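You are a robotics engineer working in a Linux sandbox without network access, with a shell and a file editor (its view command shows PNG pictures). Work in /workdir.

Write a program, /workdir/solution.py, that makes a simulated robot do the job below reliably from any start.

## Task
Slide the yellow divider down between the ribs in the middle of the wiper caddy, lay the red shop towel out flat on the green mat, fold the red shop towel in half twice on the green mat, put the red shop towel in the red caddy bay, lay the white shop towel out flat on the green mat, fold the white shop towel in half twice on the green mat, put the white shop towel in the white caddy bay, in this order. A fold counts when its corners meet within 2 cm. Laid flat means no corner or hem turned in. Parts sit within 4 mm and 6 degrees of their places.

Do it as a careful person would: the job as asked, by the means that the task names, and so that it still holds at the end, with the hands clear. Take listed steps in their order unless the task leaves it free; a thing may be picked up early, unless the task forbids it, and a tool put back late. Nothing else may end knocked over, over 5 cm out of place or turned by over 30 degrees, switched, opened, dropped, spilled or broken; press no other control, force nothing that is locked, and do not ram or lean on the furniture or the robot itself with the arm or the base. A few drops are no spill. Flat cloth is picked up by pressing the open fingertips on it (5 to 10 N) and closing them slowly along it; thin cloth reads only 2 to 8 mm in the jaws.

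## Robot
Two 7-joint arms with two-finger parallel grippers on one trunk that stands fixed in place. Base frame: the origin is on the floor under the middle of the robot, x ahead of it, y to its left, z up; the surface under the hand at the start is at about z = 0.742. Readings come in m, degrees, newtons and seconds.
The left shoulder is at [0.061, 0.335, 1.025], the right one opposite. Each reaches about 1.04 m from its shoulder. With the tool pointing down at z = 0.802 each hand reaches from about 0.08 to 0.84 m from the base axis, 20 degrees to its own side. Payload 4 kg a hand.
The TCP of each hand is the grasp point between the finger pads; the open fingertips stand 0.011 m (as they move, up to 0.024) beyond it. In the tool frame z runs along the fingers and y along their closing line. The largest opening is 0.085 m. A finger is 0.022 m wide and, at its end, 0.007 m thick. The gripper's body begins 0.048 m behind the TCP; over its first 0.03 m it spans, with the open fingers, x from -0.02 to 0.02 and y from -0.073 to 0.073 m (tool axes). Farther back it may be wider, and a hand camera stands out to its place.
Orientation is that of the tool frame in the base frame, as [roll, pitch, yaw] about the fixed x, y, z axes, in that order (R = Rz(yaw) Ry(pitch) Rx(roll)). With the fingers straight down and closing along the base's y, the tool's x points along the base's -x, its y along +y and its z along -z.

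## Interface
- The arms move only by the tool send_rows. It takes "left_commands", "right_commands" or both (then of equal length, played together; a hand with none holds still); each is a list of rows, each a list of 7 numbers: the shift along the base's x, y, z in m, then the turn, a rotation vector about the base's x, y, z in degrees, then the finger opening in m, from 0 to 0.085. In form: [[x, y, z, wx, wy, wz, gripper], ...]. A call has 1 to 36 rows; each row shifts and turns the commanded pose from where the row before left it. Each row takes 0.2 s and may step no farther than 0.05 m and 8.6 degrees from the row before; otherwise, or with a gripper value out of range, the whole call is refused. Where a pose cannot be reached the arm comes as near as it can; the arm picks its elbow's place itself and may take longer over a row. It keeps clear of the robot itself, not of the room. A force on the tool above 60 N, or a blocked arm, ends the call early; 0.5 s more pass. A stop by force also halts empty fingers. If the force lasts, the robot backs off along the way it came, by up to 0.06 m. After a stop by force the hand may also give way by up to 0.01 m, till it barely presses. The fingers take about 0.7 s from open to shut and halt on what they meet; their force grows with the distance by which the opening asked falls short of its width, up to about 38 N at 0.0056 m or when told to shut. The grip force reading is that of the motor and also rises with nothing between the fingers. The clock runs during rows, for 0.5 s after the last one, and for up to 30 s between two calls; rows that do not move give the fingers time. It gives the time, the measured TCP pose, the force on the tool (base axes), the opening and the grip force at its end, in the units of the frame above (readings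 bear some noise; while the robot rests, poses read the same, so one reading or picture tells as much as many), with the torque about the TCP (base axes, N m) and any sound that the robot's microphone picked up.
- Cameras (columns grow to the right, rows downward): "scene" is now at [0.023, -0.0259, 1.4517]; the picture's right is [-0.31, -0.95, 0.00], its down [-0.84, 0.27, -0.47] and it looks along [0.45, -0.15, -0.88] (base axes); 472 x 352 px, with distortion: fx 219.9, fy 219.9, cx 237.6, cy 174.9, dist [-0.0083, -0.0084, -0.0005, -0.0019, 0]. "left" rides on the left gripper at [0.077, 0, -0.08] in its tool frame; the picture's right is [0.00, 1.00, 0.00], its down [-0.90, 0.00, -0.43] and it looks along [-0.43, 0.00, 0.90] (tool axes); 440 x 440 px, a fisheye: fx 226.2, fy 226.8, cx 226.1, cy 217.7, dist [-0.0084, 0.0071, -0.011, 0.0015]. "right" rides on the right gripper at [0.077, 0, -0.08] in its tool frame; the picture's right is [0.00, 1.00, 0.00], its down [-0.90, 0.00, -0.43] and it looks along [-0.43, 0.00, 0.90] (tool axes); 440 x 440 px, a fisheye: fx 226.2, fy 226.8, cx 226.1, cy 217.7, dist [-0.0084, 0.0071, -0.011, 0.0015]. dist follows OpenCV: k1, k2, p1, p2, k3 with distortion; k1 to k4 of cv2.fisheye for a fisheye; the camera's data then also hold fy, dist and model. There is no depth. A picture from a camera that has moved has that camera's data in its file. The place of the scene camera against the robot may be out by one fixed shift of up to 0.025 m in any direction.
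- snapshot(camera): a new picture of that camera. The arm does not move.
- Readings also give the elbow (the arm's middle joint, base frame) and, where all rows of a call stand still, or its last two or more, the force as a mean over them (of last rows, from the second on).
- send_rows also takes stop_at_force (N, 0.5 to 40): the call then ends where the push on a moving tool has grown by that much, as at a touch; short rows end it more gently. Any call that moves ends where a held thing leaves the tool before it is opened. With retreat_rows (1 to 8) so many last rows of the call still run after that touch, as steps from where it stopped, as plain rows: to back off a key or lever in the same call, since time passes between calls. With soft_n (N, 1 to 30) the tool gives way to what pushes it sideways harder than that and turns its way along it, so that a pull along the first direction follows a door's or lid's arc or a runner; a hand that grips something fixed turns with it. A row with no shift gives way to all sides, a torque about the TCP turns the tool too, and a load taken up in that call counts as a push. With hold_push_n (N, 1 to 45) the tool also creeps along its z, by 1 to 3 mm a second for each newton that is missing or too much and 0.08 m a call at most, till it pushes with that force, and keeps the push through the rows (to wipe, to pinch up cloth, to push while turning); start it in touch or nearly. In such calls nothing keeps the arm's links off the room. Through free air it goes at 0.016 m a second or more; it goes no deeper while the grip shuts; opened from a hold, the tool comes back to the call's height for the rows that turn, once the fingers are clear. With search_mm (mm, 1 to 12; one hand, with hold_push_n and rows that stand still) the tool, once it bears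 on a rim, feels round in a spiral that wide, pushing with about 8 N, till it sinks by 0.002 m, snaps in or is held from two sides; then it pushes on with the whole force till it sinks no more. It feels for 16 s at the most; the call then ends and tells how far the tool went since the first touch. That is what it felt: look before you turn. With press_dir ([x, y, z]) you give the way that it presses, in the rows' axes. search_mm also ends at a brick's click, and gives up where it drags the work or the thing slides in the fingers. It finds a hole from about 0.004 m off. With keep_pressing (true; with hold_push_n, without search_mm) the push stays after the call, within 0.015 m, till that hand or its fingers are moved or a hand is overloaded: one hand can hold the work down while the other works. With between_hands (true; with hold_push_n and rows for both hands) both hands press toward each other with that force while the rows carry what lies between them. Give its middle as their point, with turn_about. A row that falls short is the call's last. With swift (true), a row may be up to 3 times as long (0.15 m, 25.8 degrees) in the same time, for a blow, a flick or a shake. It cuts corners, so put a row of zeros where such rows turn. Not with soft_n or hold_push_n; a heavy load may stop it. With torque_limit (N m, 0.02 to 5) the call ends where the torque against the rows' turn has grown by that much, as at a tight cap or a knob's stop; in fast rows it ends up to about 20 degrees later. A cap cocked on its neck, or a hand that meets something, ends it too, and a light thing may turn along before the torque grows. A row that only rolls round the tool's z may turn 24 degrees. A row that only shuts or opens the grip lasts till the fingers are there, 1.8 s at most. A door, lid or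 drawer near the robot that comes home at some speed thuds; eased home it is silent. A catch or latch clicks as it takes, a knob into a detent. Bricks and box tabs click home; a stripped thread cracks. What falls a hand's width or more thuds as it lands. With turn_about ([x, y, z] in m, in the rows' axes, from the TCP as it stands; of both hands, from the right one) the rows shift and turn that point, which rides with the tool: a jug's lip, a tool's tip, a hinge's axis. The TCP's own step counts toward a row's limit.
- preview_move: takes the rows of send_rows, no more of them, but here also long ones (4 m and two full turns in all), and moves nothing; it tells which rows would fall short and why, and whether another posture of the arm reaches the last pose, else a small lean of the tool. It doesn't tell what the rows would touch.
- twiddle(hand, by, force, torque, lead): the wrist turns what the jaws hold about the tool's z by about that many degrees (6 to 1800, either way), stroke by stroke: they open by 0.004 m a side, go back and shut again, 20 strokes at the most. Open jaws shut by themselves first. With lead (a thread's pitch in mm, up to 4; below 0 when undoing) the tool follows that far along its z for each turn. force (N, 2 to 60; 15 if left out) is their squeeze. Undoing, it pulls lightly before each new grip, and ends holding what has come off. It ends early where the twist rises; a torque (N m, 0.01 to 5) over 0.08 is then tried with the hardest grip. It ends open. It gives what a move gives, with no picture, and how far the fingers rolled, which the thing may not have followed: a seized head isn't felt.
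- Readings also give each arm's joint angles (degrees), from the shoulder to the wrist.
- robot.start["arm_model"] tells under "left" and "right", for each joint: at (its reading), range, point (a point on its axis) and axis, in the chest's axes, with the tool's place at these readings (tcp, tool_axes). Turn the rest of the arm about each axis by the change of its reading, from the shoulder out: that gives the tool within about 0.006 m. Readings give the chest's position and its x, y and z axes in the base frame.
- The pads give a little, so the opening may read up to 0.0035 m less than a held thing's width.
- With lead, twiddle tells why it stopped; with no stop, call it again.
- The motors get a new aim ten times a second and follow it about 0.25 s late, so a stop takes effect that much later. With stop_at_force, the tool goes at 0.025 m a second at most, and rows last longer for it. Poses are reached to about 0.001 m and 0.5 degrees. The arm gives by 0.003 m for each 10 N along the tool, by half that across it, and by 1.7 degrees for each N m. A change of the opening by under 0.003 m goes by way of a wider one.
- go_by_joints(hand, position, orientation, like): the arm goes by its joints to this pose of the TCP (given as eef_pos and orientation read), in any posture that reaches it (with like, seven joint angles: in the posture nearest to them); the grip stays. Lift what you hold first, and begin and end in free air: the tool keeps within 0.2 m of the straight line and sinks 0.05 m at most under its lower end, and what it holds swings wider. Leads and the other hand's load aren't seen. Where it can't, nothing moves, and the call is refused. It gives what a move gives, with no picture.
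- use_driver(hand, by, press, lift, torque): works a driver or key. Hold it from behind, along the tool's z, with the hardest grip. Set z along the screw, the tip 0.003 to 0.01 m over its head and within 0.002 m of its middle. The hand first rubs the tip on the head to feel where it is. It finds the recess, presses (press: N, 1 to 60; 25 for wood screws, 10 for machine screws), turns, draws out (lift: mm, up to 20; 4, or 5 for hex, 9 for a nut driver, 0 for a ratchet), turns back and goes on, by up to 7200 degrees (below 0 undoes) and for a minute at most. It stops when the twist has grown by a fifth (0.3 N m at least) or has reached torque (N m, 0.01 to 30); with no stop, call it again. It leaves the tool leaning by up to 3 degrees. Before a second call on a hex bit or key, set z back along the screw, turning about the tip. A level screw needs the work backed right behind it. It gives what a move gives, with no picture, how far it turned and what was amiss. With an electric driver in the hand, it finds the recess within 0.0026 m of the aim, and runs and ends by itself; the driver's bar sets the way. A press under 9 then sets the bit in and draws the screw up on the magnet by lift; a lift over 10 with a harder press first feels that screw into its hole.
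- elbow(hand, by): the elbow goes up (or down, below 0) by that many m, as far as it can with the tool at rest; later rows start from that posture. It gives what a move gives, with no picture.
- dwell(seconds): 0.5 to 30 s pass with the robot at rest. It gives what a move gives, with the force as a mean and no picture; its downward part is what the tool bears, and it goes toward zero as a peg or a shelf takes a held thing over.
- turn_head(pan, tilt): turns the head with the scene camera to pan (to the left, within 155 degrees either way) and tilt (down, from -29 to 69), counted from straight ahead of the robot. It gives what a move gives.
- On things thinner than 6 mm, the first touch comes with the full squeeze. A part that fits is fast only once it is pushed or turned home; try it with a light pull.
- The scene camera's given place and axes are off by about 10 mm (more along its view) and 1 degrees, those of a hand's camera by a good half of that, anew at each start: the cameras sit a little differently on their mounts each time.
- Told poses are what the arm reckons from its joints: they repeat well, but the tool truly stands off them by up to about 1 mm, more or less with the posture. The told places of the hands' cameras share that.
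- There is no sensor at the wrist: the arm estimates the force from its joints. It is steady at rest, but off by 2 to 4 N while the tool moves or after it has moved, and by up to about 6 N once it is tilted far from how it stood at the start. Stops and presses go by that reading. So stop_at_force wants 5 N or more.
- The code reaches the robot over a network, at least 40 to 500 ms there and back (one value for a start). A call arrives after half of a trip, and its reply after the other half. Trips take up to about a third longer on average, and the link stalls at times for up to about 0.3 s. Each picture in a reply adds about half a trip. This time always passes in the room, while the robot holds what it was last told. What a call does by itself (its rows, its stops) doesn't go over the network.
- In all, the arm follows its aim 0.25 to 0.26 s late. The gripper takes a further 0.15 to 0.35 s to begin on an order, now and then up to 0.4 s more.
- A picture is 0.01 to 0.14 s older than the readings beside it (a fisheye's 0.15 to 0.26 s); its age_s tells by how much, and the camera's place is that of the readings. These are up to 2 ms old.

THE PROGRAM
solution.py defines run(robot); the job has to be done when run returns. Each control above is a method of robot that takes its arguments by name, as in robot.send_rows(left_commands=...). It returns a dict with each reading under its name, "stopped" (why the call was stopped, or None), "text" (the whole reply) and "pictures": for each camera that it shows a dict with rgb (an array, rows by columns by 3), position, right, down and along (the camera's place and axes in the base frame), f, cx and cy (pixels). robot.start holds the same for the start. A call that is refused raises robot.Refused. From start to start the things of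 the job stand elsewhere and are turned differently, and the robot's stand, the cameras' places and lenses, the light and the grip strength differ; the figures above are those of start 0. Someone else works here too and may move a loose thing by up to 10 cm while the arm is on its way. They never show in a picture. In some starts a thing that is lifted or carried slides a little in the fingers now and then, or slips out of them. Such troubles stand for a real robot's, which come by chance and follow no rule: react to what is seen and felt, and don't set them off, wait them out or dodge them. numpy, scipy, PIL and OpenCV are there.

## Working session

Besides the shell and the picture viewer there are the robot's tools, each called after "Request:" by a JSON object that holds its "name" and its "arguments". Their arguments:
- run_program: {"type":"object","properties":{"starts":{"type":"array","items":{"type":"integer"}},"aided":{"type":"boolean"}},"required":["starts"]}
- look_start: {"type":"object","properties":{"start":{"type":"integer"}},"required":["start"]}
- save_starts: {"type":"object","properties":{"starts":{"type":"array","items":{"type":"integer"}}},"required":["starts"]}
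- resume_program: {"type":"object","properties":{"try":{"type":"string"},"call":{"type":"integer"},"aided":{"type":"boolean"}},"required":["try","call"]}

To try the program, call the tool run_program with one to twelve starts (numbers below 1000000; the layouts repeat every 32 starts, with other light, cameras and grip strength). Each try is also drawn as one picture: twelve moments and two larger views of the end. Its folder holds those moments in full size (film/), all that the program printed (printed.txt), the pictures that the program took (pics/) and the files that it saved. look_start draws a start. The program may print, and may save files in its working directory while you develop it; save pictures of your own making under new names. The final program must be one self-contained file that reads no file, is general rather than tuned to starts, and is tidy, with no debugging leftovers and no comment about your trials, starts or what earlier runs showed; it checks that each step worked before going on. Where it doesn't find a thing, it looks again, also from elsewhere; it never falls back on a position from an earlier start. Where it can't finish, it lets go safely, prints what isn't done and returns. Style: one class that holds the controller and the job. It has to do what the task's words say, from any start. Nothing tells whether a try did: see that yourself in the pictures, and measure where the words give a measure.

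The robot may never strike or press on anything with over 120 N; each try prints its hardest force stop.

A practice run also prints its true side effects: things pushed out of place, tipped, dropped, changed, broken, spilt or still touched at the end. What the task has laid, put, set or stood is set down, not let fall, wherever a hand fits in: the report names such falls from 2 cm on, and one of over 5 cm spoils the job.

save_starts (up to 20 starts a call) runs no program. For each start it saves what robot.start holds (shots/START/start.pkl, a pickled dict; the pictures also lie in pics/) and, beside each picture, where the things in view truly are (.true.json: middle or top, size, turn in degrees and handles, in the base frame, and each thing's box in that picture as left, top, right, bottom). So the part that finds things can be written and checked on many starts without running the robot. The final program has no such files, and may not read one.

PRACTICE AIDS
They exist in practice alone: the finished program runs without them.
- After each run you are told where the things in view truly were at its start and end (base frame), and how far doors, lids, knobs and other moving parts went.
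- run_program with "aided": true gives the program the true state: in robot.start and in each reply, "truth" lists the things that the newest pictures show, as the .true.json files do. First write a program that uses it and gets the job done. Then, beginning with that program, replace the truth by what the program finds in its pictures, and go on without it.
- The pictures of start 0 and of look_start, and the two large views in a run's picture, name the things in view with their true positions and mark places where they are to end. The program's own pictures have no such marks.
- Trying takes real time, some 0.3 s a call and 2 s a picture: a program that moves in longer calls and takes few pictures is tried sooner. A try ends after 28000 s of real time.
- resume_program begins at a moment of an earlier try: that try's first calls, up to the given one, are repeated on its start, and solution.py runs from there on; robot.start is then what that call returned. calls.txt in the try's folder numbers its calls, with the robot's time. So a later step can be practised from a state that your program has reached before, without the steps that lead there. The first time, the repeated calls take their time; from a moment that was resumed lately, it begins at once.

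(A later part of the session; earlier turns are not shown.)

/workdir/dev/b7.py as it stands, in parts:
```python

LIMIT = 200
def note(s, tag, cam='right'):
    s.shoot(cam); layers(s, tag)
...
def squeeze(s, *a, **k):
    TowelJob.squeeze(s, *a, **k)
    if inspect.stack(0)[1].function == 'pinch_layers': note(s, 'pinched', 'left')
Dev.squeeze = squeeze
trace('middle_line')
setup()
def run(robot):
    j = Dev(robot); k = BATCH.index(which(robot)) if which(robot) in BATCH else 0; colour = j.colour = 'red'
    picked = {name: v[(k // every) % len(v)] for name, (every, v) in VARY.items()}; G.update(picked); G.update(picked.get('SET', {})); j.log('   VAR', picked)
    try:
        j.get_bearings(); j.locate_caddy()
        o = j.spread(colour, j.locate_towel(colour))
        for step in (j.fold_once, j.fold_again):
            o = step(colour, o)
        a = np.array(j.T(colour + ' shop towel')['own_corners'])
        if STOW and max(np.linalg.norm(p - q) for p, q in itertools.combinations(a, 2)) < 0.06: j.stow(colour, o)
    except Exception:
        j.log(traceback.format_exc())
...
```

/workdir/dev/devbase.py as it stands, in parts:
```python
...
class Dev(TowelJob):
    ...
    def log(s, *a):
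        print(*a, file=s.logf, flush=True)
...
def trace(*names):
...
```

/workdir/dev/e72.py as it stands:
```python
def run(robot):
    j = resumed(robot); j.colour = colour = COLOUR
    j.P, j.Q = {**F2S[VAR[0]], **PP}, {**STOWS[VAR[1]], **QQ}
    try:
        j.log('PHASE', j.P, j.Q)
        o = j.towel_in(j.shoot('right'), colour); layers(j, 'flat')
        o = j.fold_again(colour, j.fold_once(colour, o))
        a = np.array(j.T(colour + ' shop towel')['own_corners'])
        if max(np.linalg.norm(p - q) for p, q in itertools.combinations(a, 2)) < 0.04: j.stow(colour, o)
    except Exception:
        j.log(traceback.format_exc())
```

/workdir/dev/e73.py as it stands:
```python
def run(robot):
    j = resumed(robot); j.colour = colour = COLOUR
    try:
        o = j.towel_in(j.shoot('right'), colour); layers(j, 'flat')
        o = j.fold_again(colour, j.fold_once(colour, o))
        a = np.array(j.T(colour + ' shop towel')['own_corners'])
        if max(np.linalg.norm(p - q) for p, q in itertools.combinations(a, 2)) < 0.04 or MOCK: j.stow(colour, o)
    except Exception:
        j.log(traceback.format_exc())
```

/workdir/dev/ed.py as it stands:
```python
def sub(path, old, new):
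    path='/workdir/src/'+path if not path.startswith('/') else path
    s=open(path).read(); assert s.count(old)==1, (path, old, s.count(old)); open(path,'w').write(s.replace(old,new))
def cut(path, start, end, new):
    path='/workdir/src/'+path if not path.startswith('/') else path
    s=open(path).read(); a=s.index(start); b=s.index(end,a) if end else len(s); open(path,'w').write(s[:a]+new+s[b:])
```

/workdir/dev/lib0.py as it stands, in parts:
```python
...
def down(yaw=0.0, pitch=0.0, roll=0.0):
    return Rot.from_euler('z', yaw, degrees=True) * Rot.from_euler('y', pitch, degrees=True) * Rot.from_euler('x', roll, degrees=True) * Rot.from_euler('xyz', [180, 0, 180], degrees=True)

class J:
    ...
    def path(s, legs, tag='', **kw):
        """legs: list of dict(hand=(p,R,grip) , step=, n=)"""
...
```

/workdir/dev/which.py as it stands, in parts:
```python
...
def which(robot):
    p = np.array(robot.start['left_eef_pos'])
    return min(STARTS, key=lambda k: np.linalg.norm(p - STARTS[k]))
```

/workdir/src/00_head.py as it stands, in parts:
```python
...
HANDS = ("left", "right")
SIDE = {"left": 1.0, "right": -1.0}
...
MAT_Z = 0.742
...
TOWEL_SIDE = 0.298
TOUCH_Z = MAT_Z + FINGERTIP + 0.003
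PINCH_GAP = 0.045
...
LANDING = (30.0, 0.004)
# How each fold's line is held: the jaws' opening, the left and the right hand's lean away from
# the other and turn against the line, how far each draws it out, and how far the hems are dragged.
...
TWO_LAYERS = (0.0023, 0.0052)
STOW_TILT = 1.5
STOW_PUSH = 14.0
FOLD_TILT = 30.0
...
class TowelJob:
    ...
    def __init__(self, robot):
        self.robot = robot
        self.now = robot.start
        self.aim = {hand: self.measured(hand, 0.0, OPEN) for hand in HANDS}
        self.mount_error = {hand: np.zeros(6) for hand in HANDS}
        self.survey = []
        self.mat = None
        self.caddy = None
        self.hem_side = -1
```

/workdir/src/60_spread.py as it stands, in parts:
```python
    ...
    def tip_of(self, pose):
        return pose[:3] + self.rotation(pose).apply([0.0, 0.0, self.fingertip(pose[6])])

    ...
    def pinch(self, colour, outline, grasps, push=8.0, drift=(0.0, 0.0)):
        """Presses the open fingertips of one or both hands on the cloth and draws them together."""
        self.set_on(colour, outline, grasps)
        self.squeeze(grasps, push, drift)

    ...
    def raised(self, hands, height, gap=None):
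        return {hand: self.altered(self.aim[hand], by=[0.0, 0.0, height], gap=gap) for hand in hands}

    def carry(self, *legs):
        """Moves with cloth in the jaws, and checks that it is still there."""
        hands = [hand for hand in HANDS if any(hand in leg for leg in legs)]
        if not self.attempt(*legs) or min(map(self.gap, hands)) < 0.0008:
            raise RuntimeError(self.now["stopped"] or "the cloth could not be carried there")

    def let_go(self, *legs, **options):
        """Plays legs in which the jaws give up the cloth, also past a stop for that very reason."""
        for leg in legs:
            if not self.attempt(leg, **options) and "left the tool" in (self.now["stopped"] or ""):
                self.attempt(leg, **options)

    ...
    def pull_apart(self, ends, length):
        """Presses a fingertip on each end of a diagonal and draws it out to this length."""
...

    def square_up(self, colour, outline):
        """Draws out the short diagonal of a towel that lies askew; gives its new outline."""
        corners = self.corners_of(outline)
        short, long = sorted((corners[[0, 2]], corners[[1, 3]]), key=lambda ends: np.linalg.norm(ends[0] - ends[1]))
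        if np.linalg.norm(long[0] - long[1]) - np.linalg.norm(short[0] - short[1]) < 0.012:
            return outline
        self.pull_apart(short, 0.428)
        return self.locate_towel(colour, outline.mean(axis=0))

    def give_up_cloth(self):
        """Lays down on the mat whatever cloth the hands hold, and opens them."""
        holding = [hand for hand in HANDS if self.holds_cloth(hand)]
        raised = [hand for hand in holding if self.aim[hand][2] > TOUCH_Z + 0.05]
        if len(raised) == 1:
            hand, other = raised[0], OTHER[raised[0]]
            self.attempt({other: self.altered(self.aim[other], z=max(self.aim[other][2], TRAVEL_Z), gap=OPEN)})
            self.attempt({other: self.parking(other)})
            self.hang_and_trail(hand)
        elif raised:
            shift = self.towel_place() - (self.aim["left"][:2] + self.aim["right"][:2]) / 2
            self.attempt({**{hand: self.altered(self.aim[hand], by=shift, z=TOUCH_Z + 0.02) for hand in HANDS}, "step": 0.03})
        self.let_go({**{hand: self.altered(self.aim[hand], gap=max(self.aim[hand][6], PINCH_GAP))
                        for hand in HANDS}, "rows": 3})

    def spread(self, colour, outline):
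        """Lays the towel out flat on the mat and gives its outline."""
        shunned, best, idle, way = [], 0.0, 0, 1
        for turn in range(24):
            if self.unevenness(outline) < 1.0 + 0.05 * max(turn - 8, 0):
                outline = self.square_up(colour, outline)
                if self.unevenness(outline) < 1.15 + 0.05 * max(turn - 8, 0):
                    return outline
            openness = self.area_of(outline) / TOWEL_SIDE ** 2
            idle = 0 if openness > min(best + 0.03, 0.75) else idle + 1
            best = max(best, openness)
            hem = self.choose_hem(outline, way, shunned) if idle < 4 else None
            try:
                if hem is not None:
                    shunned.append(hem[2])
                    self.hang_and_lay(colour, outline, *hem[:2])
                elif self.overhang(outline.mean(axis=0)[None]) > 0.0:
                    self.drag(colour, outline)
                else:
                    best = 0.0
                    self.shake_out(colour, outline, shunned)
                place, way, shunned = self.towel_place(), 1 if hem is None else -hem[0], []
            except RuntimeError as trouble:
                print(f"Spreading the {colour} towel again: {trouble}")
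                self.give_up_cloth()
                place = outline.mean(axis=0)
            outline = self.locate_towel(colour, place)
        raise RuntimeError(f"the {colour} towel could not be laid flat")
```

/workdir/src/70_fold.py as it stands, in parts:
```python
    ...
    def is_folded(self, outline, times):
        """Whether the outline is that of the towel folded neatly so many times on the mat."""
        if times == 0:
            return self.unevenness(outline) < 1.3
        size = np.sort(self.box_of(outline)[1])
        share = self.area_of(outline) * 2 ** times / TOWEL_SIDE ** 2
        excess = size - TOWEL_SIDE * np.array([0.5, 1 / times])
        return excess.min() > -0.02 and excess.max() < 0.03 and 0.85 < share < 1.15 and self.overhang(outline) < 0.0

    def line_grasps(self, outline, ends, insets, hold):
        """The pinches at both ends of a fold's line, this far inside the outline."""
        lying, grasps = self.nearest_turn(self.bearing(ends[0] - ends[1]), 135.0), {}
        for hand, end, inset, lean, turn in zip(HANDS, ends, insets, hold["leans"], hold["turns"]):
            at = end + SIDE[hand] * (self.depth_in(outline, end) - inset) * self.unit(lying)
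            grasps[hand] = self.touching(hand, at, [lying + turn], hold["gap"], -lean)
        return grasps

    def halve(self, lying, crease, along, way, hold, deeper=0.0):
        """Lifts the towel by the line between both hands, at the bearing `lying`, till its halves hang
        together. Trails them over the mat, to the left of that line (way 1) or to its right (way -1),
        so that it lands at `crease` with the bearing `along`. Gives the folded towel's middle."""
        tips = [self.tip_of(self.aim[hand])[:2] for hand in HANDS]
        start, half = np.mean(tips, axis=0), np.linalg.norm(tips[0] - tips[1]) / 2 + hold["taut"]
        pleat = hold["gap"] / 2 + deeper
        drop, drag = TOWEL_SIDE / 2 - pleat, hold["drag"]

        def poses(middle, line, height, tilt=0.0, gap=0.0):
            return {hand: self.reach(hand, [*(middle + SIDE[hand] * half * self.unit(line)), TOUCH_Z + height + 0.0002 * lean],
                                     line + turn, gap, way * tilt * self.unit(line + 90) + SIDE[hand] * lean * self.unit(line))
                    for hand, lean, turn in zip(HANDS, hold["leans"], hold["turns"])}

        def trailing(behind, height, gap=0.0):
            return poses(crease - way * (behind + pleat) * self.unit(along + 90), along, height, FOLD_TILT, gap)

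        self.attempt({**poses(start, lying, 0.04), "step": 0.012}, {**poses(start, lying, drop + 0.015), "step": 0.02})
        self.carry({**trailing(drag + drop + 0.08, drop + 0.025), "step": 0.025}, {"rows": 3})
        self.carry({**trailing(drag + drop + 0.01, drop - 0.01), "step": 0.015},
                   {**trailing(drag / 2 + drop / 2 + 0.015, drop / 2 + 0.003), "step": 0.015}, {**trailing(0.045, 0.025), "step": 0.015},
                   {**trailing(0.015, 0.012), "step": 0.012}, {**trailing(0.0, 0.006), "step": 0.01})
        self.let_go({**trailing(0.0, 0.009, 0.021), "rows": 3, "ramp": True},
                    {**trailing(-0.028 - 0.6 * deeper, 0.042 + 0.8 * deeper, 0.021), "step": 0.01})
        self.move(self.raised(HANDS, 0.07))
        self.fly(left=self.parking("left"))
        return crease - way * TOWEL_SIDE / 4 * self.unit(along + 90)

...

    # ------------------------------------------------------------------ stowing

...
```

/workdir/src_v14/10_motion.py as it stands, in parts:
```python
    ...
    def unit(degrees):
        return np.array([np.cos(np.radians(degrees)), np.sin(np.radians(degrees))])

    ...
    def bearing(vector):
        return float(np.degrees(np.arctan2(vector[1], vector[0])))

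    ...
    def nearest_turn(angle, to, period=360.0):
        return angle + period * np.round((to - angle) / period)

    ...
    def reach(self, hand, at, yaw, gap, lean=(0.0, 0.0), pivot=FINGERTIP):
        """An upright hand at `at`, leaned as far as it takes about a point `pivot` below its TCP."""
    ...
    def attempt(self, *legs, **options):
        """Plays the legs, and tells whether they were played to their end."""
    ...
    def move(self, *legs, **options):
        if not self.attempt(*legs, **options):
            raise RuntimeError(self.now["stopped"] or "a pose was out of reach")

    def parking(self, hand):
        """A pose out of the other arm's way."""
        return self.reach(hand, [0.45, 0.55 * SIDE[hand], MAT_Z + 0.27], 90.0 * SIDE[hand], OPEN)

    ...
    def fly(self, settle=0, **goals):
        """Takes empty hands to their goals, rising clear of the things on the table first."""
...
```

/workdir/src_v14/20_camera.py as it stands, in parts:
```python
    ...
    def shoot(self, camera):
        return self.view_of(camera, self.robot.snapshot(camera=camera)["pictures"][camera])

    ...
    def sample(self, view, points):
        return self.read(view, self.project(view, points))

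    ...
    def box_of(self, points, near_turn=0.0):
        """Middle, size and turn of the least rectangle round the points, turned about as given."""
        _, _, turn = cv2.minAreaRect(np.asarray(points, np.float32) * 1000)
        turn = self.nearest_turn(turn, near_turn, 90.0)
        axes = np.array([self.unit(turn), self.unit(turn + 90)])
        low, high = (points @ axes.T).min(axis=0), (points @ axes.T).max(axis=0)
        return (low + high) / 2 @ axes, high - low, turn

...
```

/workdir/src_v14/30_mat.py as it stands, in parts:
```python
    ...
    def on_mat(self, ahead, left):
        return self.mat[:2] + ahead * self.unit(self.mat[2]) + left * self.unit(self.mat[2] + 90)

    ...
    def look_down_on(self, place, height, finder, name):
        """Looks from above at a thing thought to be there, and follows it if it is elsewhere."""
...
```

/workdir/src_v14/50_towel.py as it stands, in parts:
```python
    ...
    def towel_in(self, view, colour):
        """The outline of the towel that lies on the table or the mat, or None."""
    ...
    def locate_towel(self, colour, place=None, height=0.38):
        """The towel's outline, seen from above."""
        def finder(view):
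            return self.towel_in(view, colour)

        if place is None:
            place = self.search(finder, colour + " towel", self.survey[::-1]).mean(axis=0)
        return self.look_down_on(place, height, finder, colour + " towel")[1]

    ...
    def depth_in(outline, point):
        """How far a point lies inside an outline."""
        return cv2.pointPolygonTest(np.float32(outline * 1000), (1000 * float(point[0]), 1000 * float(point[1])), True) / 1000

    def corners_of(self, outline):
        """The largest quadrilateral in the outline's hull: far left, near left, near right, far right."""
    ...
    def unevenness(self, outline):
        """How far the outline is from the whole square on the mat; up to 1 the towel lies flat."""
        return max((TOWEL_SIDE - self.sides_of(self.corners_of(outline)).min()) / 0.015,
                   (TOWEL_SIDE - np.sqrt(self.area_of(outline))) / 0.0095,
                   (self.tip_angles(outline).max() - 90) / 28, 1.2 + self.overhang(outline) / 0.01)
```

View /workdir/pics/m.png

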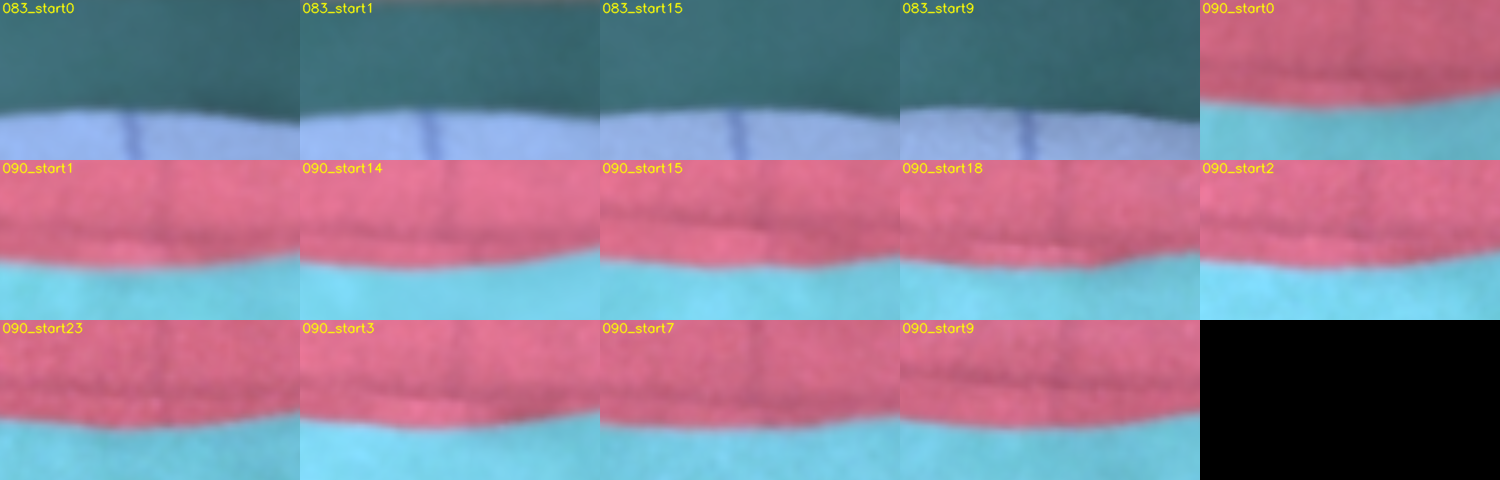

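```bash
cd /workdir; cp -r src src_v15; python3 - <<'E'
import sys; sys.path.insert(0,'dev')
from ed import *
cut('70_fold.py','    def halve(','    # ------------------------------------------------------------------ stowing','''    def halve(self, lying, crease, along, way, hold):
        """Lifts the towel by the line between both hands, at the bearing `lying`, till its halves hang
        together. Trails them over the mat, to the left of that line (way 1) or to its right (way -1),
        so that it lands at `crease` with the bearing `along`. Gives the folded towel's middle."""
        tips = [self.tip_of(self.aim[hand])[:2] for hand in HANDS]
        start, half = np.mean(tips, axis=0), np.linalg.norm(tips[0] - tips[1]) / 2 + hold["taut"]
        drop = (TOWEL_SIDE - PINCH_GAP) / 2

        def poses(middle, line, height, tilt=0.0, gap=0.0):
            return {hand: self.reach(hand, [*(middle + SIDE[hand] * half * self.unit(line)), TOUCH_Z + height + 0.0002 * lean],
                                     line + turn, gap, way * tilt * self.unit(line + 90) + SIDE[hand] * lean * self.unit(line))
                    for hand, lean, turn in zip(HANDS, hold["leans"], hold["turns"])}

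        def trailing(behind, height, gap=0.0):
            return poses(crease - way * (behind + PINCH_GAP / 2) * self.unit(along + 90), along, height, FOLD_TILT, gap)

        self.attempt({**poses(start, lying, 0.04), "step": 0.012}, {**poses(start, lying, drop + 0.015), "step": 0.02})
        self.carry({**trailing(hold["drag"] + drop + 0.04, drop + 0.03), "step": 0.025}, {"rows": 3})
        self.carry({**trailing(hold["drag"] + drop + 0.01, drop), "step": 0.012}, {**trailing(drop, drop - 0.016), "step": 0.012},
                   {**trailing(drop / 2 + 0.025, drop / 2 + 0.003), "step": 0.015}, {**trailing(0.04, 0.025), "step": 0.015},
                   {**trailing(0.015, 0.012), "step": 0.012}, {**trailing(0.0, 0.006), "step": 0.01})
        self.let_go({**trailing(0.0, 0.009, 0.021), "rows": 3, "ramp": True}, {**trailing(-0.028, 0.042, 0.021), "step": 0.01})
        self.move(self.raised(HANDS, 0.07))
        self.fly(left=self.parking("left"))
        return crease - way * TOWEL_SIDE / 4 * self.unit(along + 90)

    def on_stripe(self, edge, inward):
        """Where the towel's printed middle stripe meets its edge near this point, in the last view of it."""
        along = self.unit(self.bearing(inward) + 90)
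        offsets, deep = np.meshgrid(np.arange(-0.024, 0.024, 0.0005), np.arange(0.012, 0.045, 0.002))
        places = edge + offsets[..., None] * along + deep[..., None] * inward
        rgb, _ = self.sample(self.towel_view, np.dstack([places, np.full(deep.shape, MAT_Z + 0.002)]))
        shade = np.log(rgb[..., 0] + 3.0).mean(axis=0)
        darkness = (gaussian_filter1d(shade, 8) - gaussian_filter1d(shade, 2)) * (np.abs(offsets[0]) < 0.011)
        return edge + (offsets[0, np.argmax(darkness)] if darkness.max() > 0.01 else 0.0) * along

    def fold_once(self, colour, outline):
        """Halves the flat towel into a strip that runs from left to right. The hem that bulges more
        goes underneath, so that it shows in the middle and can be pinched there for the next fold."""
        far_left, near_left, near_right, far_right = self.corners_of(outline)
        bulge = self.depth_in(outline, (near_left + near_right) / 2) - self.depth_in(outline, (far_left + far_right) / 2)
        self.hem_side = 1 if bulge > 0.003 else -1
        outline = self.set_skew(colour, outline, -self.hem_side * SKEW)
        far_left, near_left, near_right, far_right = self.corners_of(outline)
        across = self.bearing(far_left + far_right - near_left - near_right) + 90
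        ends = [(1 - STRIPE_SHARE) * end + STRIPE_SHARE * self.on_stripe(end, -SIDE[hand] * self.unit(across))
                for hand, end in zip(HANDS, ((far_left + near_left) / 2, (far_right + near_right) / 2))]
        self.pinch(colour, outline, self.line_grasps(outline, ends, (SIDE_INSET, SIDE_INSET), FIRST_FOLD))
        middle = np.clip(0.52 - self.mat[0], -0.08, 0.08)
        crease = self.on_mat(middle - self.hem_side * TOWEL_SIDE / 4, np.clip(-0.04 - self.mat[1], -0.02, 0.02))
        place = self.halve(self.bearing(ends[0] - ends[1]), crease, self.mat[2] + 90, self.hem_side, FIRST_FOLD)
        return self.locate_towel(colour, place, 0.3)

    def middle_line(self, outline):
        """The middles of a strip's near and far edge, also where it lies askew, and the bearing across it."""
        middle, size, turn = self.box_of(outline, 180.0)
        axes = np.array([self.unit(turn), self.unit(turn + 90)])
        deep, sideways = axes @ (outline - middle).T
        edges = [(np.abs(deep) < 0.06) & (side * sideways > 0.1) for side in (1, -1)]
        line = np.mean([np.polyfit(deep[edge], sideways[edge], 1) for edge in edges], axis=0)
        crease = (self.hem_side * deep > 0.05) & (np.abs(sideways) < 0.13)
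        across = turn - np.degrees(np.polyfit(sideways[crease], deep[crease], 1)[0])
        return [middle + np.array([end, np.polyval(line, end) - SECOND_SHIFT]) @ axes for end in (size[0] / 2, -size[0] / 2)], across

    def fold_again(self, colour, outline):
        """Halves the strip into a square whose new crease faces the caddy. At the hems the hand leans
        so far that only the corners of its fingers bear on the lower layer; the upper one rides on that."""
        ends, across = self.middle_line(outline)
        lying = self.nearest_turn(self.bearing(ends[0] - ends[1]), 180.0)
        hold = dict(SECOND_FOLD, leans=SECOND_FOLD["leans"][::-self.hem_side])
        self.pinch(colour, outline, self.line_grasps(outline, ends, (CREASE_INSET, HEM_INSET)[::self.hem_side], hold))
        crease = self.on_mat(np.clip(0.525 - self.mat[0], -0.08, 0.08), np.clip(-0.165 - self.mat[1], -0.152, 0.023))
        place = self.halve(lying + STRAIGHTEN * (across - lying), crease, self.mat[2] + 180, 1, hold)
        return self.locate_towel(colour, place, 0.22)

''')
sub('70_fold.py','hold["gap"], -lean)','PINCH_GAP, -lean)')
cut('00_head.py',"# How each fold's line",'STOW_TILT','''# How each fold's line is held: both hands' lean away from the other and turn against the line,
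# how far each draws it out, and how far the hems are dragged when it is laid down.
FIRST_FOLD = {"leans": (0.0, 0.0), "turns": (0.0, -180.0), "taut": 0.004, "drag": 0.03}
SECOND_FOLD = {"leans": (27.0, 6.0), "turns": (-180.0, -360.0), "taut": 0.002, "drag": 0.05}
STRIPE_SHARE = 0.7
SKEW = 0.008
SECOND_SHIFT = 0.002
SIDE_INSET = 0.014
HEM_INSET = 0.008
CREASE_INSET = 0.018
STRAIGHTEN = 1.5
''')
sub('00_head.py','        self.hem_side = -1\n','        self.towel_view = None\n        self.hem_side = -1\n')
sub('50_towel.py','''        return self.look_down_on(place, height, finder, colour + " towel")[1]''','''        self.towel_view, outline = self.look_down_on(place, height, finder, colour + " towel")
        return outline''')
cut('60_spread.py','    def square_up','    def give_up_cloth','''    def set_skew(self, colour, outline, skew):
        """Draws out one diagonal of the flat towel, so that the one from the far left is longer than the
        other by `skew`; gives the new outline."""
        corners = self.corners_of(outline)
        lengths = np.linalg.norm(corners[:2] - corners[2:], axis=1)
        missing = skew - (lengths[0] - lengths[1])
        if abs(missing) < 0.007:
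            return outline
        self.pull_apart(corners[[0, 2] if missing > 0 else [1, 3]], 0.424 + np.sign(missing) * skew / 2)
        outline = self.locate_towel(colour, outline.mean(axis=0))
        if not self.is_folded(outline, 0):
            raise RuntimeError(f"the {colour} towel no longer lay flat")
        return outline

''')
sub('60_spread.py','''            if self.unevenness(outline) < 1.0 + 0.05 * max(turn - 8, 0):
                outline = self.square_up(colour, outline)
                if self.unevenness(outline) < 1.15 + 0.05 * max(turn - 8, 0):
                    return outline
''','''            if self.unevenness(outline) < min(1.0 + 0.05 * max(turn - 3, 0), 1.25):
                return outline
''')
sub('70_fold.py','return self.unevenness(outline) < 1.3','return self.unevenness(outline) < 1.4')
sub('/workdir/dev/b7.py',"""    if inspect.stack(0)[1].function == 'pinch_layers': note(s, 'pinched', 'left')""","""    if inspect.stack(0)[2].function == 'fold_again': note(s, 'pinched', 'left')""")
sub('/workdir/dev/b7.py',"colour = j.colour = 'red'","colour = j.colour = 'white' if which(robot) in WHITE else 'red'")
sub('/workdir/dev/b7.py',"trace('middle_line')","trace('middle_line', 'on_stripe')\nWHITE = []\nwrap('set_skew', 'flat')")
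sub('/workdir/dev/b7.py',"LIMIT = 200","LIMIT = 215")
sub('/workdir/dev/b7.py',"< 0.06: j.stow","< 0.04: j.stow")
sub('/workdir/dev/e73.py',"o = j.towel_in(j.shoot('right'), colour);","j.towel_view = j.shoot('right'); o = j.towel_in(j.towel_view, colour);")
E
cat > dev/var.py <<'E'
BATCH = [0,1,2,3,7,9,14,15,18,21,23,5]
WHITE = [2,3,9,14,5]
VARY = dict(SECOND_SHIFT=(1, [0.0, 0.003]))
E
echo "MOCK=True" > /tmp/m.py; ./mk.sh dev/state.py dev/b4.py dev/b7.py dev/e73.py dev/args.py /tmp/m.py && python3 dev/mock.py runs/070_start1/v0078* | tail -40;  ./mk.sh dev/b4.py dev/b7.py dev/var.py
```

```text
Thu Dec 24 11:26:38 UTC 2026
11
mock time 99
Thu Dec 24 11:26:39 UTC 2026
```

Request:
{"name": "run_program", "arguments": {"starts": [0,1,2,3,7,9,14,15,18,21,23,5], "aided": true}}

```text
start 0: the program ran to its end; ended at 283 s after 113 calls; force stops 0; side effects: none; picture: runs/091_start0/film.png
truly, at the start (base frame, m): yellow divider middle [0.709, -0.208, 0.774], turned -84.0 degrees; red shop towel middle [0.43, 0.181, 0.754], its own corners [[0.352, 0.239, 0.746], [0.381, 0.156, 0.766], [0.532, 0.128, 0.741], [0.481, 0.27, 0.741]], 28% lying open; green mat top [0.483, -0.14, 0.742], turned -90.0 degrees; red caddy bay top [0.62, -0.475, 0.744], turned -90.0 degrees; white shop towel middle [0.657, 0.178, 0.751], its own corners [[0.567, 0.087, 0.741], [0.718, 0.078, 0.741], [0.767, 0.245, 0.741], [0.629, 0.257, 0.759]], 33% lying open; white caddy bay top [0.42, -0.475, 0.744], turned -90.0 degrees; wiper caddy middle [0.52, -0.475, 0.762], turned -90.0 degrees; divider rest middle [0.709, -0.208, 0.751], turned -84.0 degrees
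truly, at the end (base frame, m): yellow divider middle [0.709, -0.208, 0.774], turned -84.0 degrees; red shop towel middle [0.626, -0.484, 0.75], its own corners [[0.534, -0.418, 0.745], [0.573, -0.407, 0.745], [0.568, -0.402, 0.745], [0.575, -0.4, 0.748]], 28% lying open; green mat top [0.483, -0.14, 0.742], turned -90.0 degrees; red caddy bay top [0.62, -0.475, 0.744], turned -90.0 degrees; white shop towel middle [0.656, 0.175, 0.751], its own corners [[0.589, 0.056, 0.743], [0.718, 0.078, 0.741], [0.767, 0.245, 0.741], [0.626, 0.248, 0.759]], 37% lying open; white caddy bay top [0.42, -0.475, 0.744], turned -90.0 degrees; wiper caddy middle [0.52, -0.475, 0.762], turned -90.0 degrees; divider rest middle [0.709, -0.208, 0.751], turned -84.0 degrees

start 1: the program ran to its end; ended at 291 s after 114 calls; force stops 0; side effects: none; picture: runs/091_start1/film.png
truly, at the start (base frame, m): yellow divider middle [0.764, -0.128, 0.774], turned -91.0 degrees; red shop towel middle [0.404, 0.232, 0.754], its own corners [[0.333, 0.3, 0.747], [0.352, 0.215, 0.766], [0.497, 0.167, 0.741], [0.465, 0.313, 0.741]], 27% lying open; green mat top [0.483, -0.09, 0.742], turned -90.0 degrees; red caddy bay top [0.62, -0.425, 0.744], turned -90.0 degrees; white shop towel middle [0.653, 0.291, 0.751], its own corners [[0.562, 0.201, 0.741], [0.713, 0.191, 0.741], [0.751, 0.347, 0.741], [0.627, 0.369, 0.76]], 33% lying open; white caddy bay top [0.42, -0.425, 0.744], turned -90.0 degrees; wiper caddy middle [0.52, -0.425, 0.762], turned -90.0 degrees; divider rest middle [0.764, -0.128, 0.751], turned -91.0 degrees
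truly, at the end (base frame, m): yellow divider middle [0.764, -0.128, 0.774], turned -91.0 degrees; red shop towel middle [0.619, -0.427, 0.748], its own corners [[0.534, -0.369, 0.745], [0.545, -0.358, 0.745], [0.553, -0.357, 0.745], [0.546, -0.355, 0.745]], 26% lying open; green mat top [0.483, -0.09, 0.742], turned -90.0 degrees; red caddy bay top [0.62, -0.425, 0.744], turned -90.0 degrees; white shop towel middle [0.653, 0.291, 0.751], its own corners [[0.562, 0.201, 0.741], [0.713, 0.191, 0.741], [0.751, 0.347, 0.741], [0.627, 0.369, 0.76]], 33% lying open; white caddy bay top [0.42, -0.425, 0.744], turned -90.0 degrees; wiper caddy middle [0.52, -0.425, 0.762], turned -90.0 degrees; divider rest middle [0.764, -0.128, 0.751], turned -91.0 degrees

start 2: the program ran to its end; ended at 238 s after 104 calls; force stops 0; side effects: none; picture: runs/091_start2/film.png
truly, at the start (base frame, m): yellow divider middle [0.848, -0.038, 0.774], turned -89.0 degrees; red shop towel middle [0.525, 0.362, 0.754], its own corners [[0.45, 0.425, 0.747], [0.475, 0.34, 0.766], [0.622, 0.301, 0.741], [0.58, 0.447, 0.741]], 27% lying open; green mat top [0.583, -0.04, 0.742], turned -90.0 degrees; red caddy bay top [0.72, -0.375, 0.744], turned -90.0 degrees; white shop towel middle [0.758, 0.326, 0.751], its own corners [[0.697, 0.214, 0.742], [0.844, 0.247, 0.741], [0.828, 0.402, 0.74], [0.708, 0.394, 0.759]], 33% lying open; white caddy bay top [0.52, -0.375, 0.744], turned -90.0 degrees; wiper caddy middle [0.62, -0.375, 0.762], turned -90.0 degrees
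truly, at the end (base frame, m): yellow divider middle [0.848, -0.038, 0.774], turned -89.0 degrees; red shop towel middle [0.526, 0.361, 0.754], its own corners [[0.45, 0.425, 0.747], [0.475, 0.34, 0.767], [0.621, 0.293, 0.741], [0.58, 0.447, 0.741]], 28% lying open; green mat top [0.583, -0.04, 0.742], turned -90.0 degrees; red caddy bay top [0.72, -0.375, 0.744], turned -90.0 degrees; white shop towel middle [0.621, -0.006, 0.745], its own corners [[0.447, -0.108, 0.743], [0.715, -0.192, 0.743], [0.666, 0.091, 0.745], [0.534, 0.176, 0.742]], 83% lying open; white caddy bay top [0.52, -0.375, 0.744], turned -90.0 degrees; divider rest middle [0.848, -0.038, 0.751], turned -89.0 degrees; wiper caddy middle [0.62, -0.375, 0.762], turned -90.0 degrees
Spreading the white towel again: a pinch caught nothing
Spreading the white towel again: a pinch caught nothing

start 3: the program ran to its end; ended at 312 s after 110 calls; force stops 0; side effects: none; picture: runs/091_start3/film.png
truly, at the start (base frame, m): yellow divider middle [0.84, -0.081, 0.774], turned -69.0 degrees; red shop towel middle [0.538, 0.328, 0.754], its own corners [[0.468, 0.396, 0.746], [0.486, 0.31, 0.767], [0.632, 0.263, 0.741], [0.599, 0.41, 0.741]], 27% lying open; green mat top [0.583, -0.04, 0.742], turned -90.0 degrees; red caddy bay top [0.72, -0.375, 0.744], turned -90.0 degrees; white shop towel middle [0.779, 0.315, 0.751], its own corners [[0.72, 0.202, 0.741], [0.866, 0.238, 0.741], [0.857, 0.402, 0.741], [0.728, 0.383, 0.76]], 33% lying open; white caddy bay top [0.52, -0.375, 0.744], turned -90.0 degrees; wiper caddy middle [0.62, -0.375, 0.762], turned -90.0 degrees
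truly, at the end (base frame, m): yellow divider middle [0.84, -0.081, 0.774], turned -69.0 degrees; red shop towel middle [0.538, 0.328, 0.753], its own corners [[0.468, 0.396, 0.746], [0.486, 0.31, 0.767], [0.623, 0.246, 0.741], [0.599, 0.41, 0.741]], 28% lying open; green mat top [0.583, -0.04, 0.742], turned -90.0 degrees; red caddy bay top [0.72, -0.375, 0.744], turned -90.0 degrees; white shop towel middle [0.547, -0.08, 0.747], its own corners [[0.425, -0.033, 0.743], [0.553, -0.008, 0.743], [0.513, 0.002, 0.744], [0.506, 0.002, 0.745]], 34% lying open; white caddy bay top [0.52, -0.375, 0.744], turned -90.0 degrees; wiper caddy middle [0.62, -0.375, 0.762], turned -90.0 degrees; divider rest middle [0.84, -0.081, 0.751], turned -69.0 degrees

start 7: the program ran to its end; ended at 328 s after 112 calls; force stops 0; side effects: none; picture: runs/091_start7/film.png
truly, at the start (base frame, m): yellow divider middle [0.864, -0.214, 0.774], turned -97.0 degrees; red shop towel middle [0.503, 0.275, 0.754], its own corners [[0.449, 0.359, 0.749], [0.448, 0.271, 0.767], [0.577, 0.189, 0.741], [0.581, 0.339, 0.741]], 27% lying open; green mat top [0.583, -0.09, 0.742], turned -90.0 degrees; red caddy bay top [0.72, -0.425, 0.744], turned -90.0 degrees; white shop towel middle [0.78, 0.276, 0.751], its own corners [[0.687, 0.188, 0.741], [0.837, 0.175, 0.741], [0.879, 0.331, 0.741], [0.754, 0.355, 0.759]], 33% lying open; white caddy bay top [0.52, -0.425, 0.744], turned -90.0 degrees; wiper caddy middle [0.62, -0.425, 0.762], turned -90.0 degrees
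truly, at the end (base frame, m): yellow divider middle [0.864, -0.214, 0.774], turned -97.0 degrees; red shop towel middle [0.716, -0.416, 0.749], its own corners [[0.628, -0.354, 0.745], [0.643, -0.356, 0.745], [0.671, -0.327, 0.763], [0.672, -0.331, 0.755]], 29% lying open; green mat top [0.583, -0.09, 0.742], turned -90.0 degrees; red caddy bay top [0.72, -0.425, 0.744], turned -90.0 degrees; white shop towel middle [0.78, 0.276, 0.751], its own corners [[0.687, 0.188, 0.741], [0.837, 0.175, 0.741], [0.879, 0.331, 0.741], [0.754, 0.355, 0.759]], 33% lying open; white caddy bay top [0.52, -0.425, 0.744], turned -90.0 degrees; wiper caddy middle [0.62, -0.425, 0.762], turned -90.0 degrees; divider rest middle [0.864, -0.214, 0.751], turned -97.0 degrees

start 9: the program ran to its end; ended at 265 s after 96 calls; force stops 0; side effects: none; picture: runs/091_start9/film.png
truly, at the start (base frame, m): yellow divider middle [0.777, -0.09, 0.774], turned -87.0 degrees; red shop towel middle [0.486, 0.334, 0.754], its own corners [[0.401, 0.383, 0.747], [0.44, 0.304, 0.767], [0.593, 0.293, 0.741], [0.527, 0.427, 0.741]], 27% lying open; green mat top [0.533, -0.04, 0.742], turned -90.0 degrees; red caddy bay top [0.67, -0.375, 0.744], turned -90.0 degrees; white shop towel middle [0.725, 0.263, 0.751], its own corners [[0.642, 0.167, 0.741], [0.793, 0.169, 0.741], [0.83, 0.339, 0.741], [0.692, 0.339, 0.76]], 33% lying open; white caddy bay top [0.47, -0.375, 0.744], turned -90.0 degrees; wiper caddy middle [0.57, -0.375, 0.762], turned -90.0 degrees
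truly, at the end (base frame, m): yellow divider middle [0.777, -0.09, 0.774], turned -87.0 degrees; red shop towel middle [0.486, 0.334, 0.754], its own corners [[0.402, 0.383, 0.747], [0.44, 0.304, 0.767], [0.593, 0.289, 0.741], [0.527, 0.427, 0.741]], 27% lying open; green mat top [0.533, -0.04, 0.742], turned -90.0 degrees; red caddy bay top [0.67, -0.375, 0.744], turned -90.0 degrees; white shop towel middle [0.576, -0.073, 0.751], its own corners [[0.446, -0.01, 0.743], [0.615, -0.002, 0.743], [0.633, 0.023, 0.743], [0.492, -0.01, 0.743]], 36% lying open; white caddy bay top [0.47, -0.375, 0.744], turned -90.0 degrees; wiper caddy middle [0.57, -0.375, 0.762], turned -90.0 degrees; divider rest middle [0.777, -0.09, 0.751], turned -87.0 degrees

start 14: the program ran to its end; ended at 223 s after 98 calls; force stops 0; side effects: none; picture: runs/091_start14/film.png
truly, at the start (base frame, m): yellow divider middle [0.775, 0.025, 0.774], turned -104.0 degrees; red shop towel middle [0.444, 0.368, 0.754], its own corners [[0.36, 0.42, 0.747], [0.397, 0.34, 0.767], [0.549, 0.323, 0.741], [0.487, 0.46, 0.741]], 27% lying open; green mat top [0.533, 0.01, 0.742], turned -90.0 degrees; red caddy bay top [0.67, -0.325, 0.744], turned -90.0 degrees; white shop towel middle [0.734, 0.416, 0.751], its own corners [[0.71, 0.291, 0.741], [0.84, 0.365, 0.741], [0.785, 0.519, 0.741], [0.665, 0.467, 0.76]], 34% lying open; white caddy bay top [0.47, -0.325, 0.744], turned -90.0 degrees; wiper caddy middle [0.57, -0.325, 0.762], turned -90.0 degrees
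truly, at the end (base frame, m): yellow divider middle [0.775, 0.025, 0.774], turned -104.0 degrees; red shop towel middle [0.444, 0.368, 0.754], its own corners [[0.361, 0.421, 0.747], [0.397, 0.34, 0.767], [0.55, 0.321, 0.741], [0.487, 0.46, 0.741]], 28% lying open; green mat top [0.533, 0.01, 0.742], turned -90.0 degrees; red caddy bay top [0.67, -0.325, 0.744], turned -90.0 degrees; white shop towel middle [0.569, -0.043, 0.753], its own corners [[0.44, 0.01, 0.745], [0.592, 0.031, 0.743], [0.666, 0.059, 0.745], [0.444, -0.033, 0.744]], 36% lying open; white caddy bay top [0.47, -0.325, 0.744], turned -90.0 degrees; wiper caddy middle [0.57, -0.325, 0.762], turned -90.0 degrees; divider rest middle [0.775, 0.025, 0.751], turned -104.0 degrees
Spreading the white towel again: a pinch caught nothing

start 15: the program ran to its end; ended at 257 s after 111 calls; force stops 0; side effects: none; picture: runs/091_start15/film.png
truly, at the start (base frame, m): yellow divider middle [0.788, -0.224, 0.774], turned -115.0 degrees; red shop towel middle [0.486, 0.179, 0.754], its own corners [[0.413, 0.244, 0.747], [0.435, 0.159, 0.767], [0.582, 0.117, 0.741], [0.544, 0.263, 0.741]], 27% lying open; green mat top [0.533, -0.14, 0.742], turned -90.0 degrees; red caddy bay top [0.67, -0.475, 0.744], turned -90.0 degrees; white shop towel middle [0.759, 0.221, 0.751], its own corners [[0.714, 0.101, 0.742], [0.855, 0.154, 0.741], [0.826, 0.315, 0.741], [0.701, 0.283, 0.76]], 34% lying open; white caddy bay top [0.47, -0.475, 0.744], turned -90.0 degrees; wiper caddy middle [0.57, -0.475, 0.762], turned -90.0 degrees; divider rest middle [0.788, -0.224, 0.751], turned -115.0 degrees
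truly, at the end (base frame, m): yellow divider middle [0.788, -0.224, 0.774], turned -115.0 degrees; red shop towel middle [0.673, -0.484, 0.748], its own corners [[0.601, -0.407, 0.746], [0.596, -0.414, 0.745], [0.604, -0.411, 0.746], [0.623, -0.403, 0.746]], 27% lying open; green mat top [0.533, -0.14, 0.742], turned -90.0 degrees; red caddy bay top [0.67, -0.475, 0.744], turned -90.0 degrees; white shop towel middle [0.759, 0.221, 0.751], its own corners [[0.714, 0.101, 0.742], [0.855, 0.154, 0.741], [0.826, 0.315, 0.741], [0.701, 0.283, 0.76]], 34% lying open; white caddy bay top [0.47, -0.475, 0.744], turned -90.0 degrees; wiper caddy middle [0.57, -0.475, 0.762], turned -90.0 degrees; divider rest middle [0.788, -0.224, 0.751], turned -115.0 degrees

start 18: the program ran to its end; ended at 239 s after 88 calls; force stops 0; side effects: none; picture: runs/091_start18/film.png
truly, at the start (base frame, m): yellow divider middle [0.799, -0.27, 0.774], turned -96.0 degrees; red shop towel middle [0.477, 0.166, 0.754], its own corners [[0.423, 0.249, 0.747], [0.422, 0.16, 0.767], [0.553, 0.081, 0.741], [0.555, 0.232, 0.741]], 27% lying open; green mat top [0.533, -0.19, 0.742], turned -90.0 degrees; red caddy bay top [0.67, -0.525, 0.744], turned -90.0 degrees; white shop towel middle [0.716, 0.172, 0.751], its own corners [[0.666, 0.054, 0.742], [0.808, 0.1, 0.741], [0.796, 0.272, 0.741], [0.66, 0.238, 0.759]], 33% lying open; white caddy bay top [0.47, -0.525, 0.744], turned -90.0 degrees; wiper caddy middle [0.57, -0.525, 0.762], turned -90.0 degrees
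truly, at the end (base frame, m): yellow divider middle [0.799, -0.27, 0.774], turned -96.0 degrees; red shop towel middle [0.538, -0.166, 0.744], its own corners [[0.385, -0.018, 0.743], [0.401, -0.313, 0.743], [0.696, -0.303, 0.744], [0.661, -0.01, 0.747]], 95% lying open; green mat top [0.533, -0.19, 0.742], turned -90.0 degrees; red caddy bay top [0.67, -0.525, 0.744], turned -90.0 degrees; white shop towel middle [0.716, 0.172, 0.751], its own corners [[0.666, 0.054, 0.742], [0.808, 0.1, 0.741], [0.796, 0.272, 0.741], [0.66, 0.238, 0.759]], 33% lying open; white caddy bay top [0.47, -0.525, 0.744], turned -90.0 degrees; divider rest middle [0.799, -0.27, 0.751], turned -96.0 degrees; wiper caddy middle [0.57, -0.525, 0.762], turned -90.0 degrees
Spreading the red towel again: a pinch caught nothing
Spreading the red towel again: a pinch caught nothing

start 21: the program ran to its end; ended at 282 s after 101 calls; force stops 0; side effects: none; picture: runs/091_start21/film.png
truly, at the start (base frame, m): yellow divider middle [0.859, -0.176, 0.774], turned -70.0 degrees; red shop towel middle [0.545, 0.285, 0.754], its own corners [[0.467, 0.346, 0.747], [0.496, 0.262, 0.766], [0.645, 0.229, 0.741], [0.597, 0.372, 0.741]], 27% lying open; green mat top [0.583, -0.09, 0.742], turned -90.0 degrees; red caddy bay top [0.72, -0.425, 0.744], turned -90.0 degrees; white shop towel middle [0.793, 0.301, 0.751], its own corners [[0.719, 0.197, 0.741], [0.869, 0.212, 0.741], [0.881, 0.373, 0.741], [0.754, 0.377, 0.758]], 33% lying open; white caddy bay top [0.52, -0.425, 0.744], turned -90.0 degrees; wiper caddy middle [0.62, -0.425, 0.762], turned -90.0 degrees
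truly, at the end (base frame, m): yellow divider middle [0.859, -0.176, 0.774], turned -70.0 degrees; red shop towel middle [0.531, -0.065, 0.744], its own corners [[0.602, 0.091, 0.744], [0.599, 0.089, 0.743], [0.6, -0.208, 0.746], [0.601, -0.207, 0.756]], 52% lying open; green mat top [0.583, -0.09, 0.742], turned -90.0 degrees; red caddy bay top [0.72, -0.425, 0.744], turned -90.0 degrees; white shop towel middle [0.793, 0.301, 0.751], its own corners [[0.719, 0.197, 0.741], [0.869, 0.212, 0.741], [0.881, 0.373, 0.741], [0.754, 0.377, 0.758]], 33% lying open; white caddy bay top [0.52, -0.425, 0.744], turned -90.0 degrees; divider rest middle [0.859, -0.176, 0.751], turned -70.0 degrees; wiper caddy middle [0.62, -0.425, 0.762], turned -90.0 degrees

start 23: the program ran to its end; ended at 225 s after 92 calls; force stops 0; side effects: none; picture: runs/091_start23/film.png
truly, at the start (base frame, m): yellow divider middle [0.757, -0.262, 0.774], turned -88.0 degrees; red shop towel middle [0.445, 0.104, 0.754], its own corners [[0.377, 0.175, 0.748], [0.392, 0.089, 0.767], [0.535, 0.034, 0.741], [0.509, 0.183, 0.741]], 27% lying open; green mat top [0.483, -0.19, 0.742], turned -90.0 degrees; red caddy bay top [0.62, -0.525, 0.744], turned -90.0 degrees; white shop towel middle [0.675, 0.201, 0.751], its own corners [[0.592, 0.104, 0.741], [0.742, 0.106, 0.741], [0.775, 0.268, 0.741], [0.641, 0.278, 0.76]], 33% lying open; white caddy bay top [0.42, -0.525, 0.744], turned -90.0 degrees; wiper caddy middle [0.52, -0.525, 0.762], turned -90.0 degrees; divider rest middle [0.757, -0.262, 0.751], turned -88.0 degrees
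truly, at the end (base frame, m): yellow divider middle [0.757, -0.262, 0.774], turned -88.0 degrees; red shop towel middle [0.6, -0.525, 0.75], its own corners [[0.531, -0.477, 0.748], [0.525, -0.471, 0.745], [0.516, -0.467, 0.745], [0.511, -0.471, 0.745]], 27% lying open; green mat top [0.483, -0.19, 0.742], turned -90.0 degrees; red caddy bay top [0.62, -0.525, 0.744], turned -90.0 degrees; white shop towel middle [0.675, 0.201, 0.751], its own corners [[0.592, 0.104, 0.741], [0.742, 0.106, 0.741], [0.775, 0.268, 0.741], [0.641, 0.278, 0.76]], 33% lying open; white caddy bay top [0.42, -0.525, 0.744], turned -90.0 degrees; wiper caddy middle [0.52, -0.525, 0.762], turned -90.0 degrees; divider rest middle [0.757, -0.262, 0.751], turned -88.0 degrees

start 5: the program ran to its end; ended at 291 s after 125 calls; force stops 0; side effects: none; picture: runs/091_start5/film.png
truly, at the start (base frame, m): yellow divider middle [0.79, -0.019, 0.774], turned -86.0 degrees; red shop towel middle [0.454, 0.328, 0.754], its own corners [[0.39, 0.403, 0.747], [0.4, 0.315, 0.767], [0.539, 0.252, 0.741], [0.523, 0.401, 0.741]], 27% lying open; green mat top [0.533, -0.04, 0.742], turned -90.0 degrees; red caddy bay top [0.67, -0.375, 0.744], turned -90.0 degrees; white shop towel middle [0.745, 0.324, 0.751], its own corners [[0.643, 0.249, 0.741], [0.788, 0.216, 0.741], [0.852, 0.365, 0.741], [0.729, 0.408, 0.76]], 33% lying open; white caddy bay top [0.47, -0.375, 0.744], turned -90.0 degrees; wiper caddy middle [0.57, -0.375, 0.762], turned -90.0 degrees; divider rest middle [0.79, -0.019, 0.751], turned -86.0 degrees
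truly, at the end (base frame, m): yellow divider middle [0.79, -0.019, 0.774], turned -86.0 degrees; red shop towel middle [0.454, 0.328, 0.754], its own corners [[0.39, 0.403, 0.747], [0.4, 0.315, 0.767], [0.539, 0.252, 0.741], [0.523, 0.401, 0.741]], 27% lying open; green mat top [0.533, -0.04, 0.742], turned -90.0 degrees; red caddy bay top [0.67, -0.375, 0.744], turned -90.0 degrees; white shop towel middle [0.459, -0.38, 0.747], its own corners [[0.375, -0.315, 0.75], [0.38, -0.313, 0.75], [0.376, -0.328, 0.747], [0.382, -0.334, 0.748]], 27% lying open; white caddy bay top [0.47, -0.375, 0.744], turned -90.0 degrees; wiper caddy middle [0.57, -0.375, 0.762], turned -90.0 degrees
Spreading the white towel again: a pinch caught nothing
Spreading the white towel again: a pinch caught nothing
```

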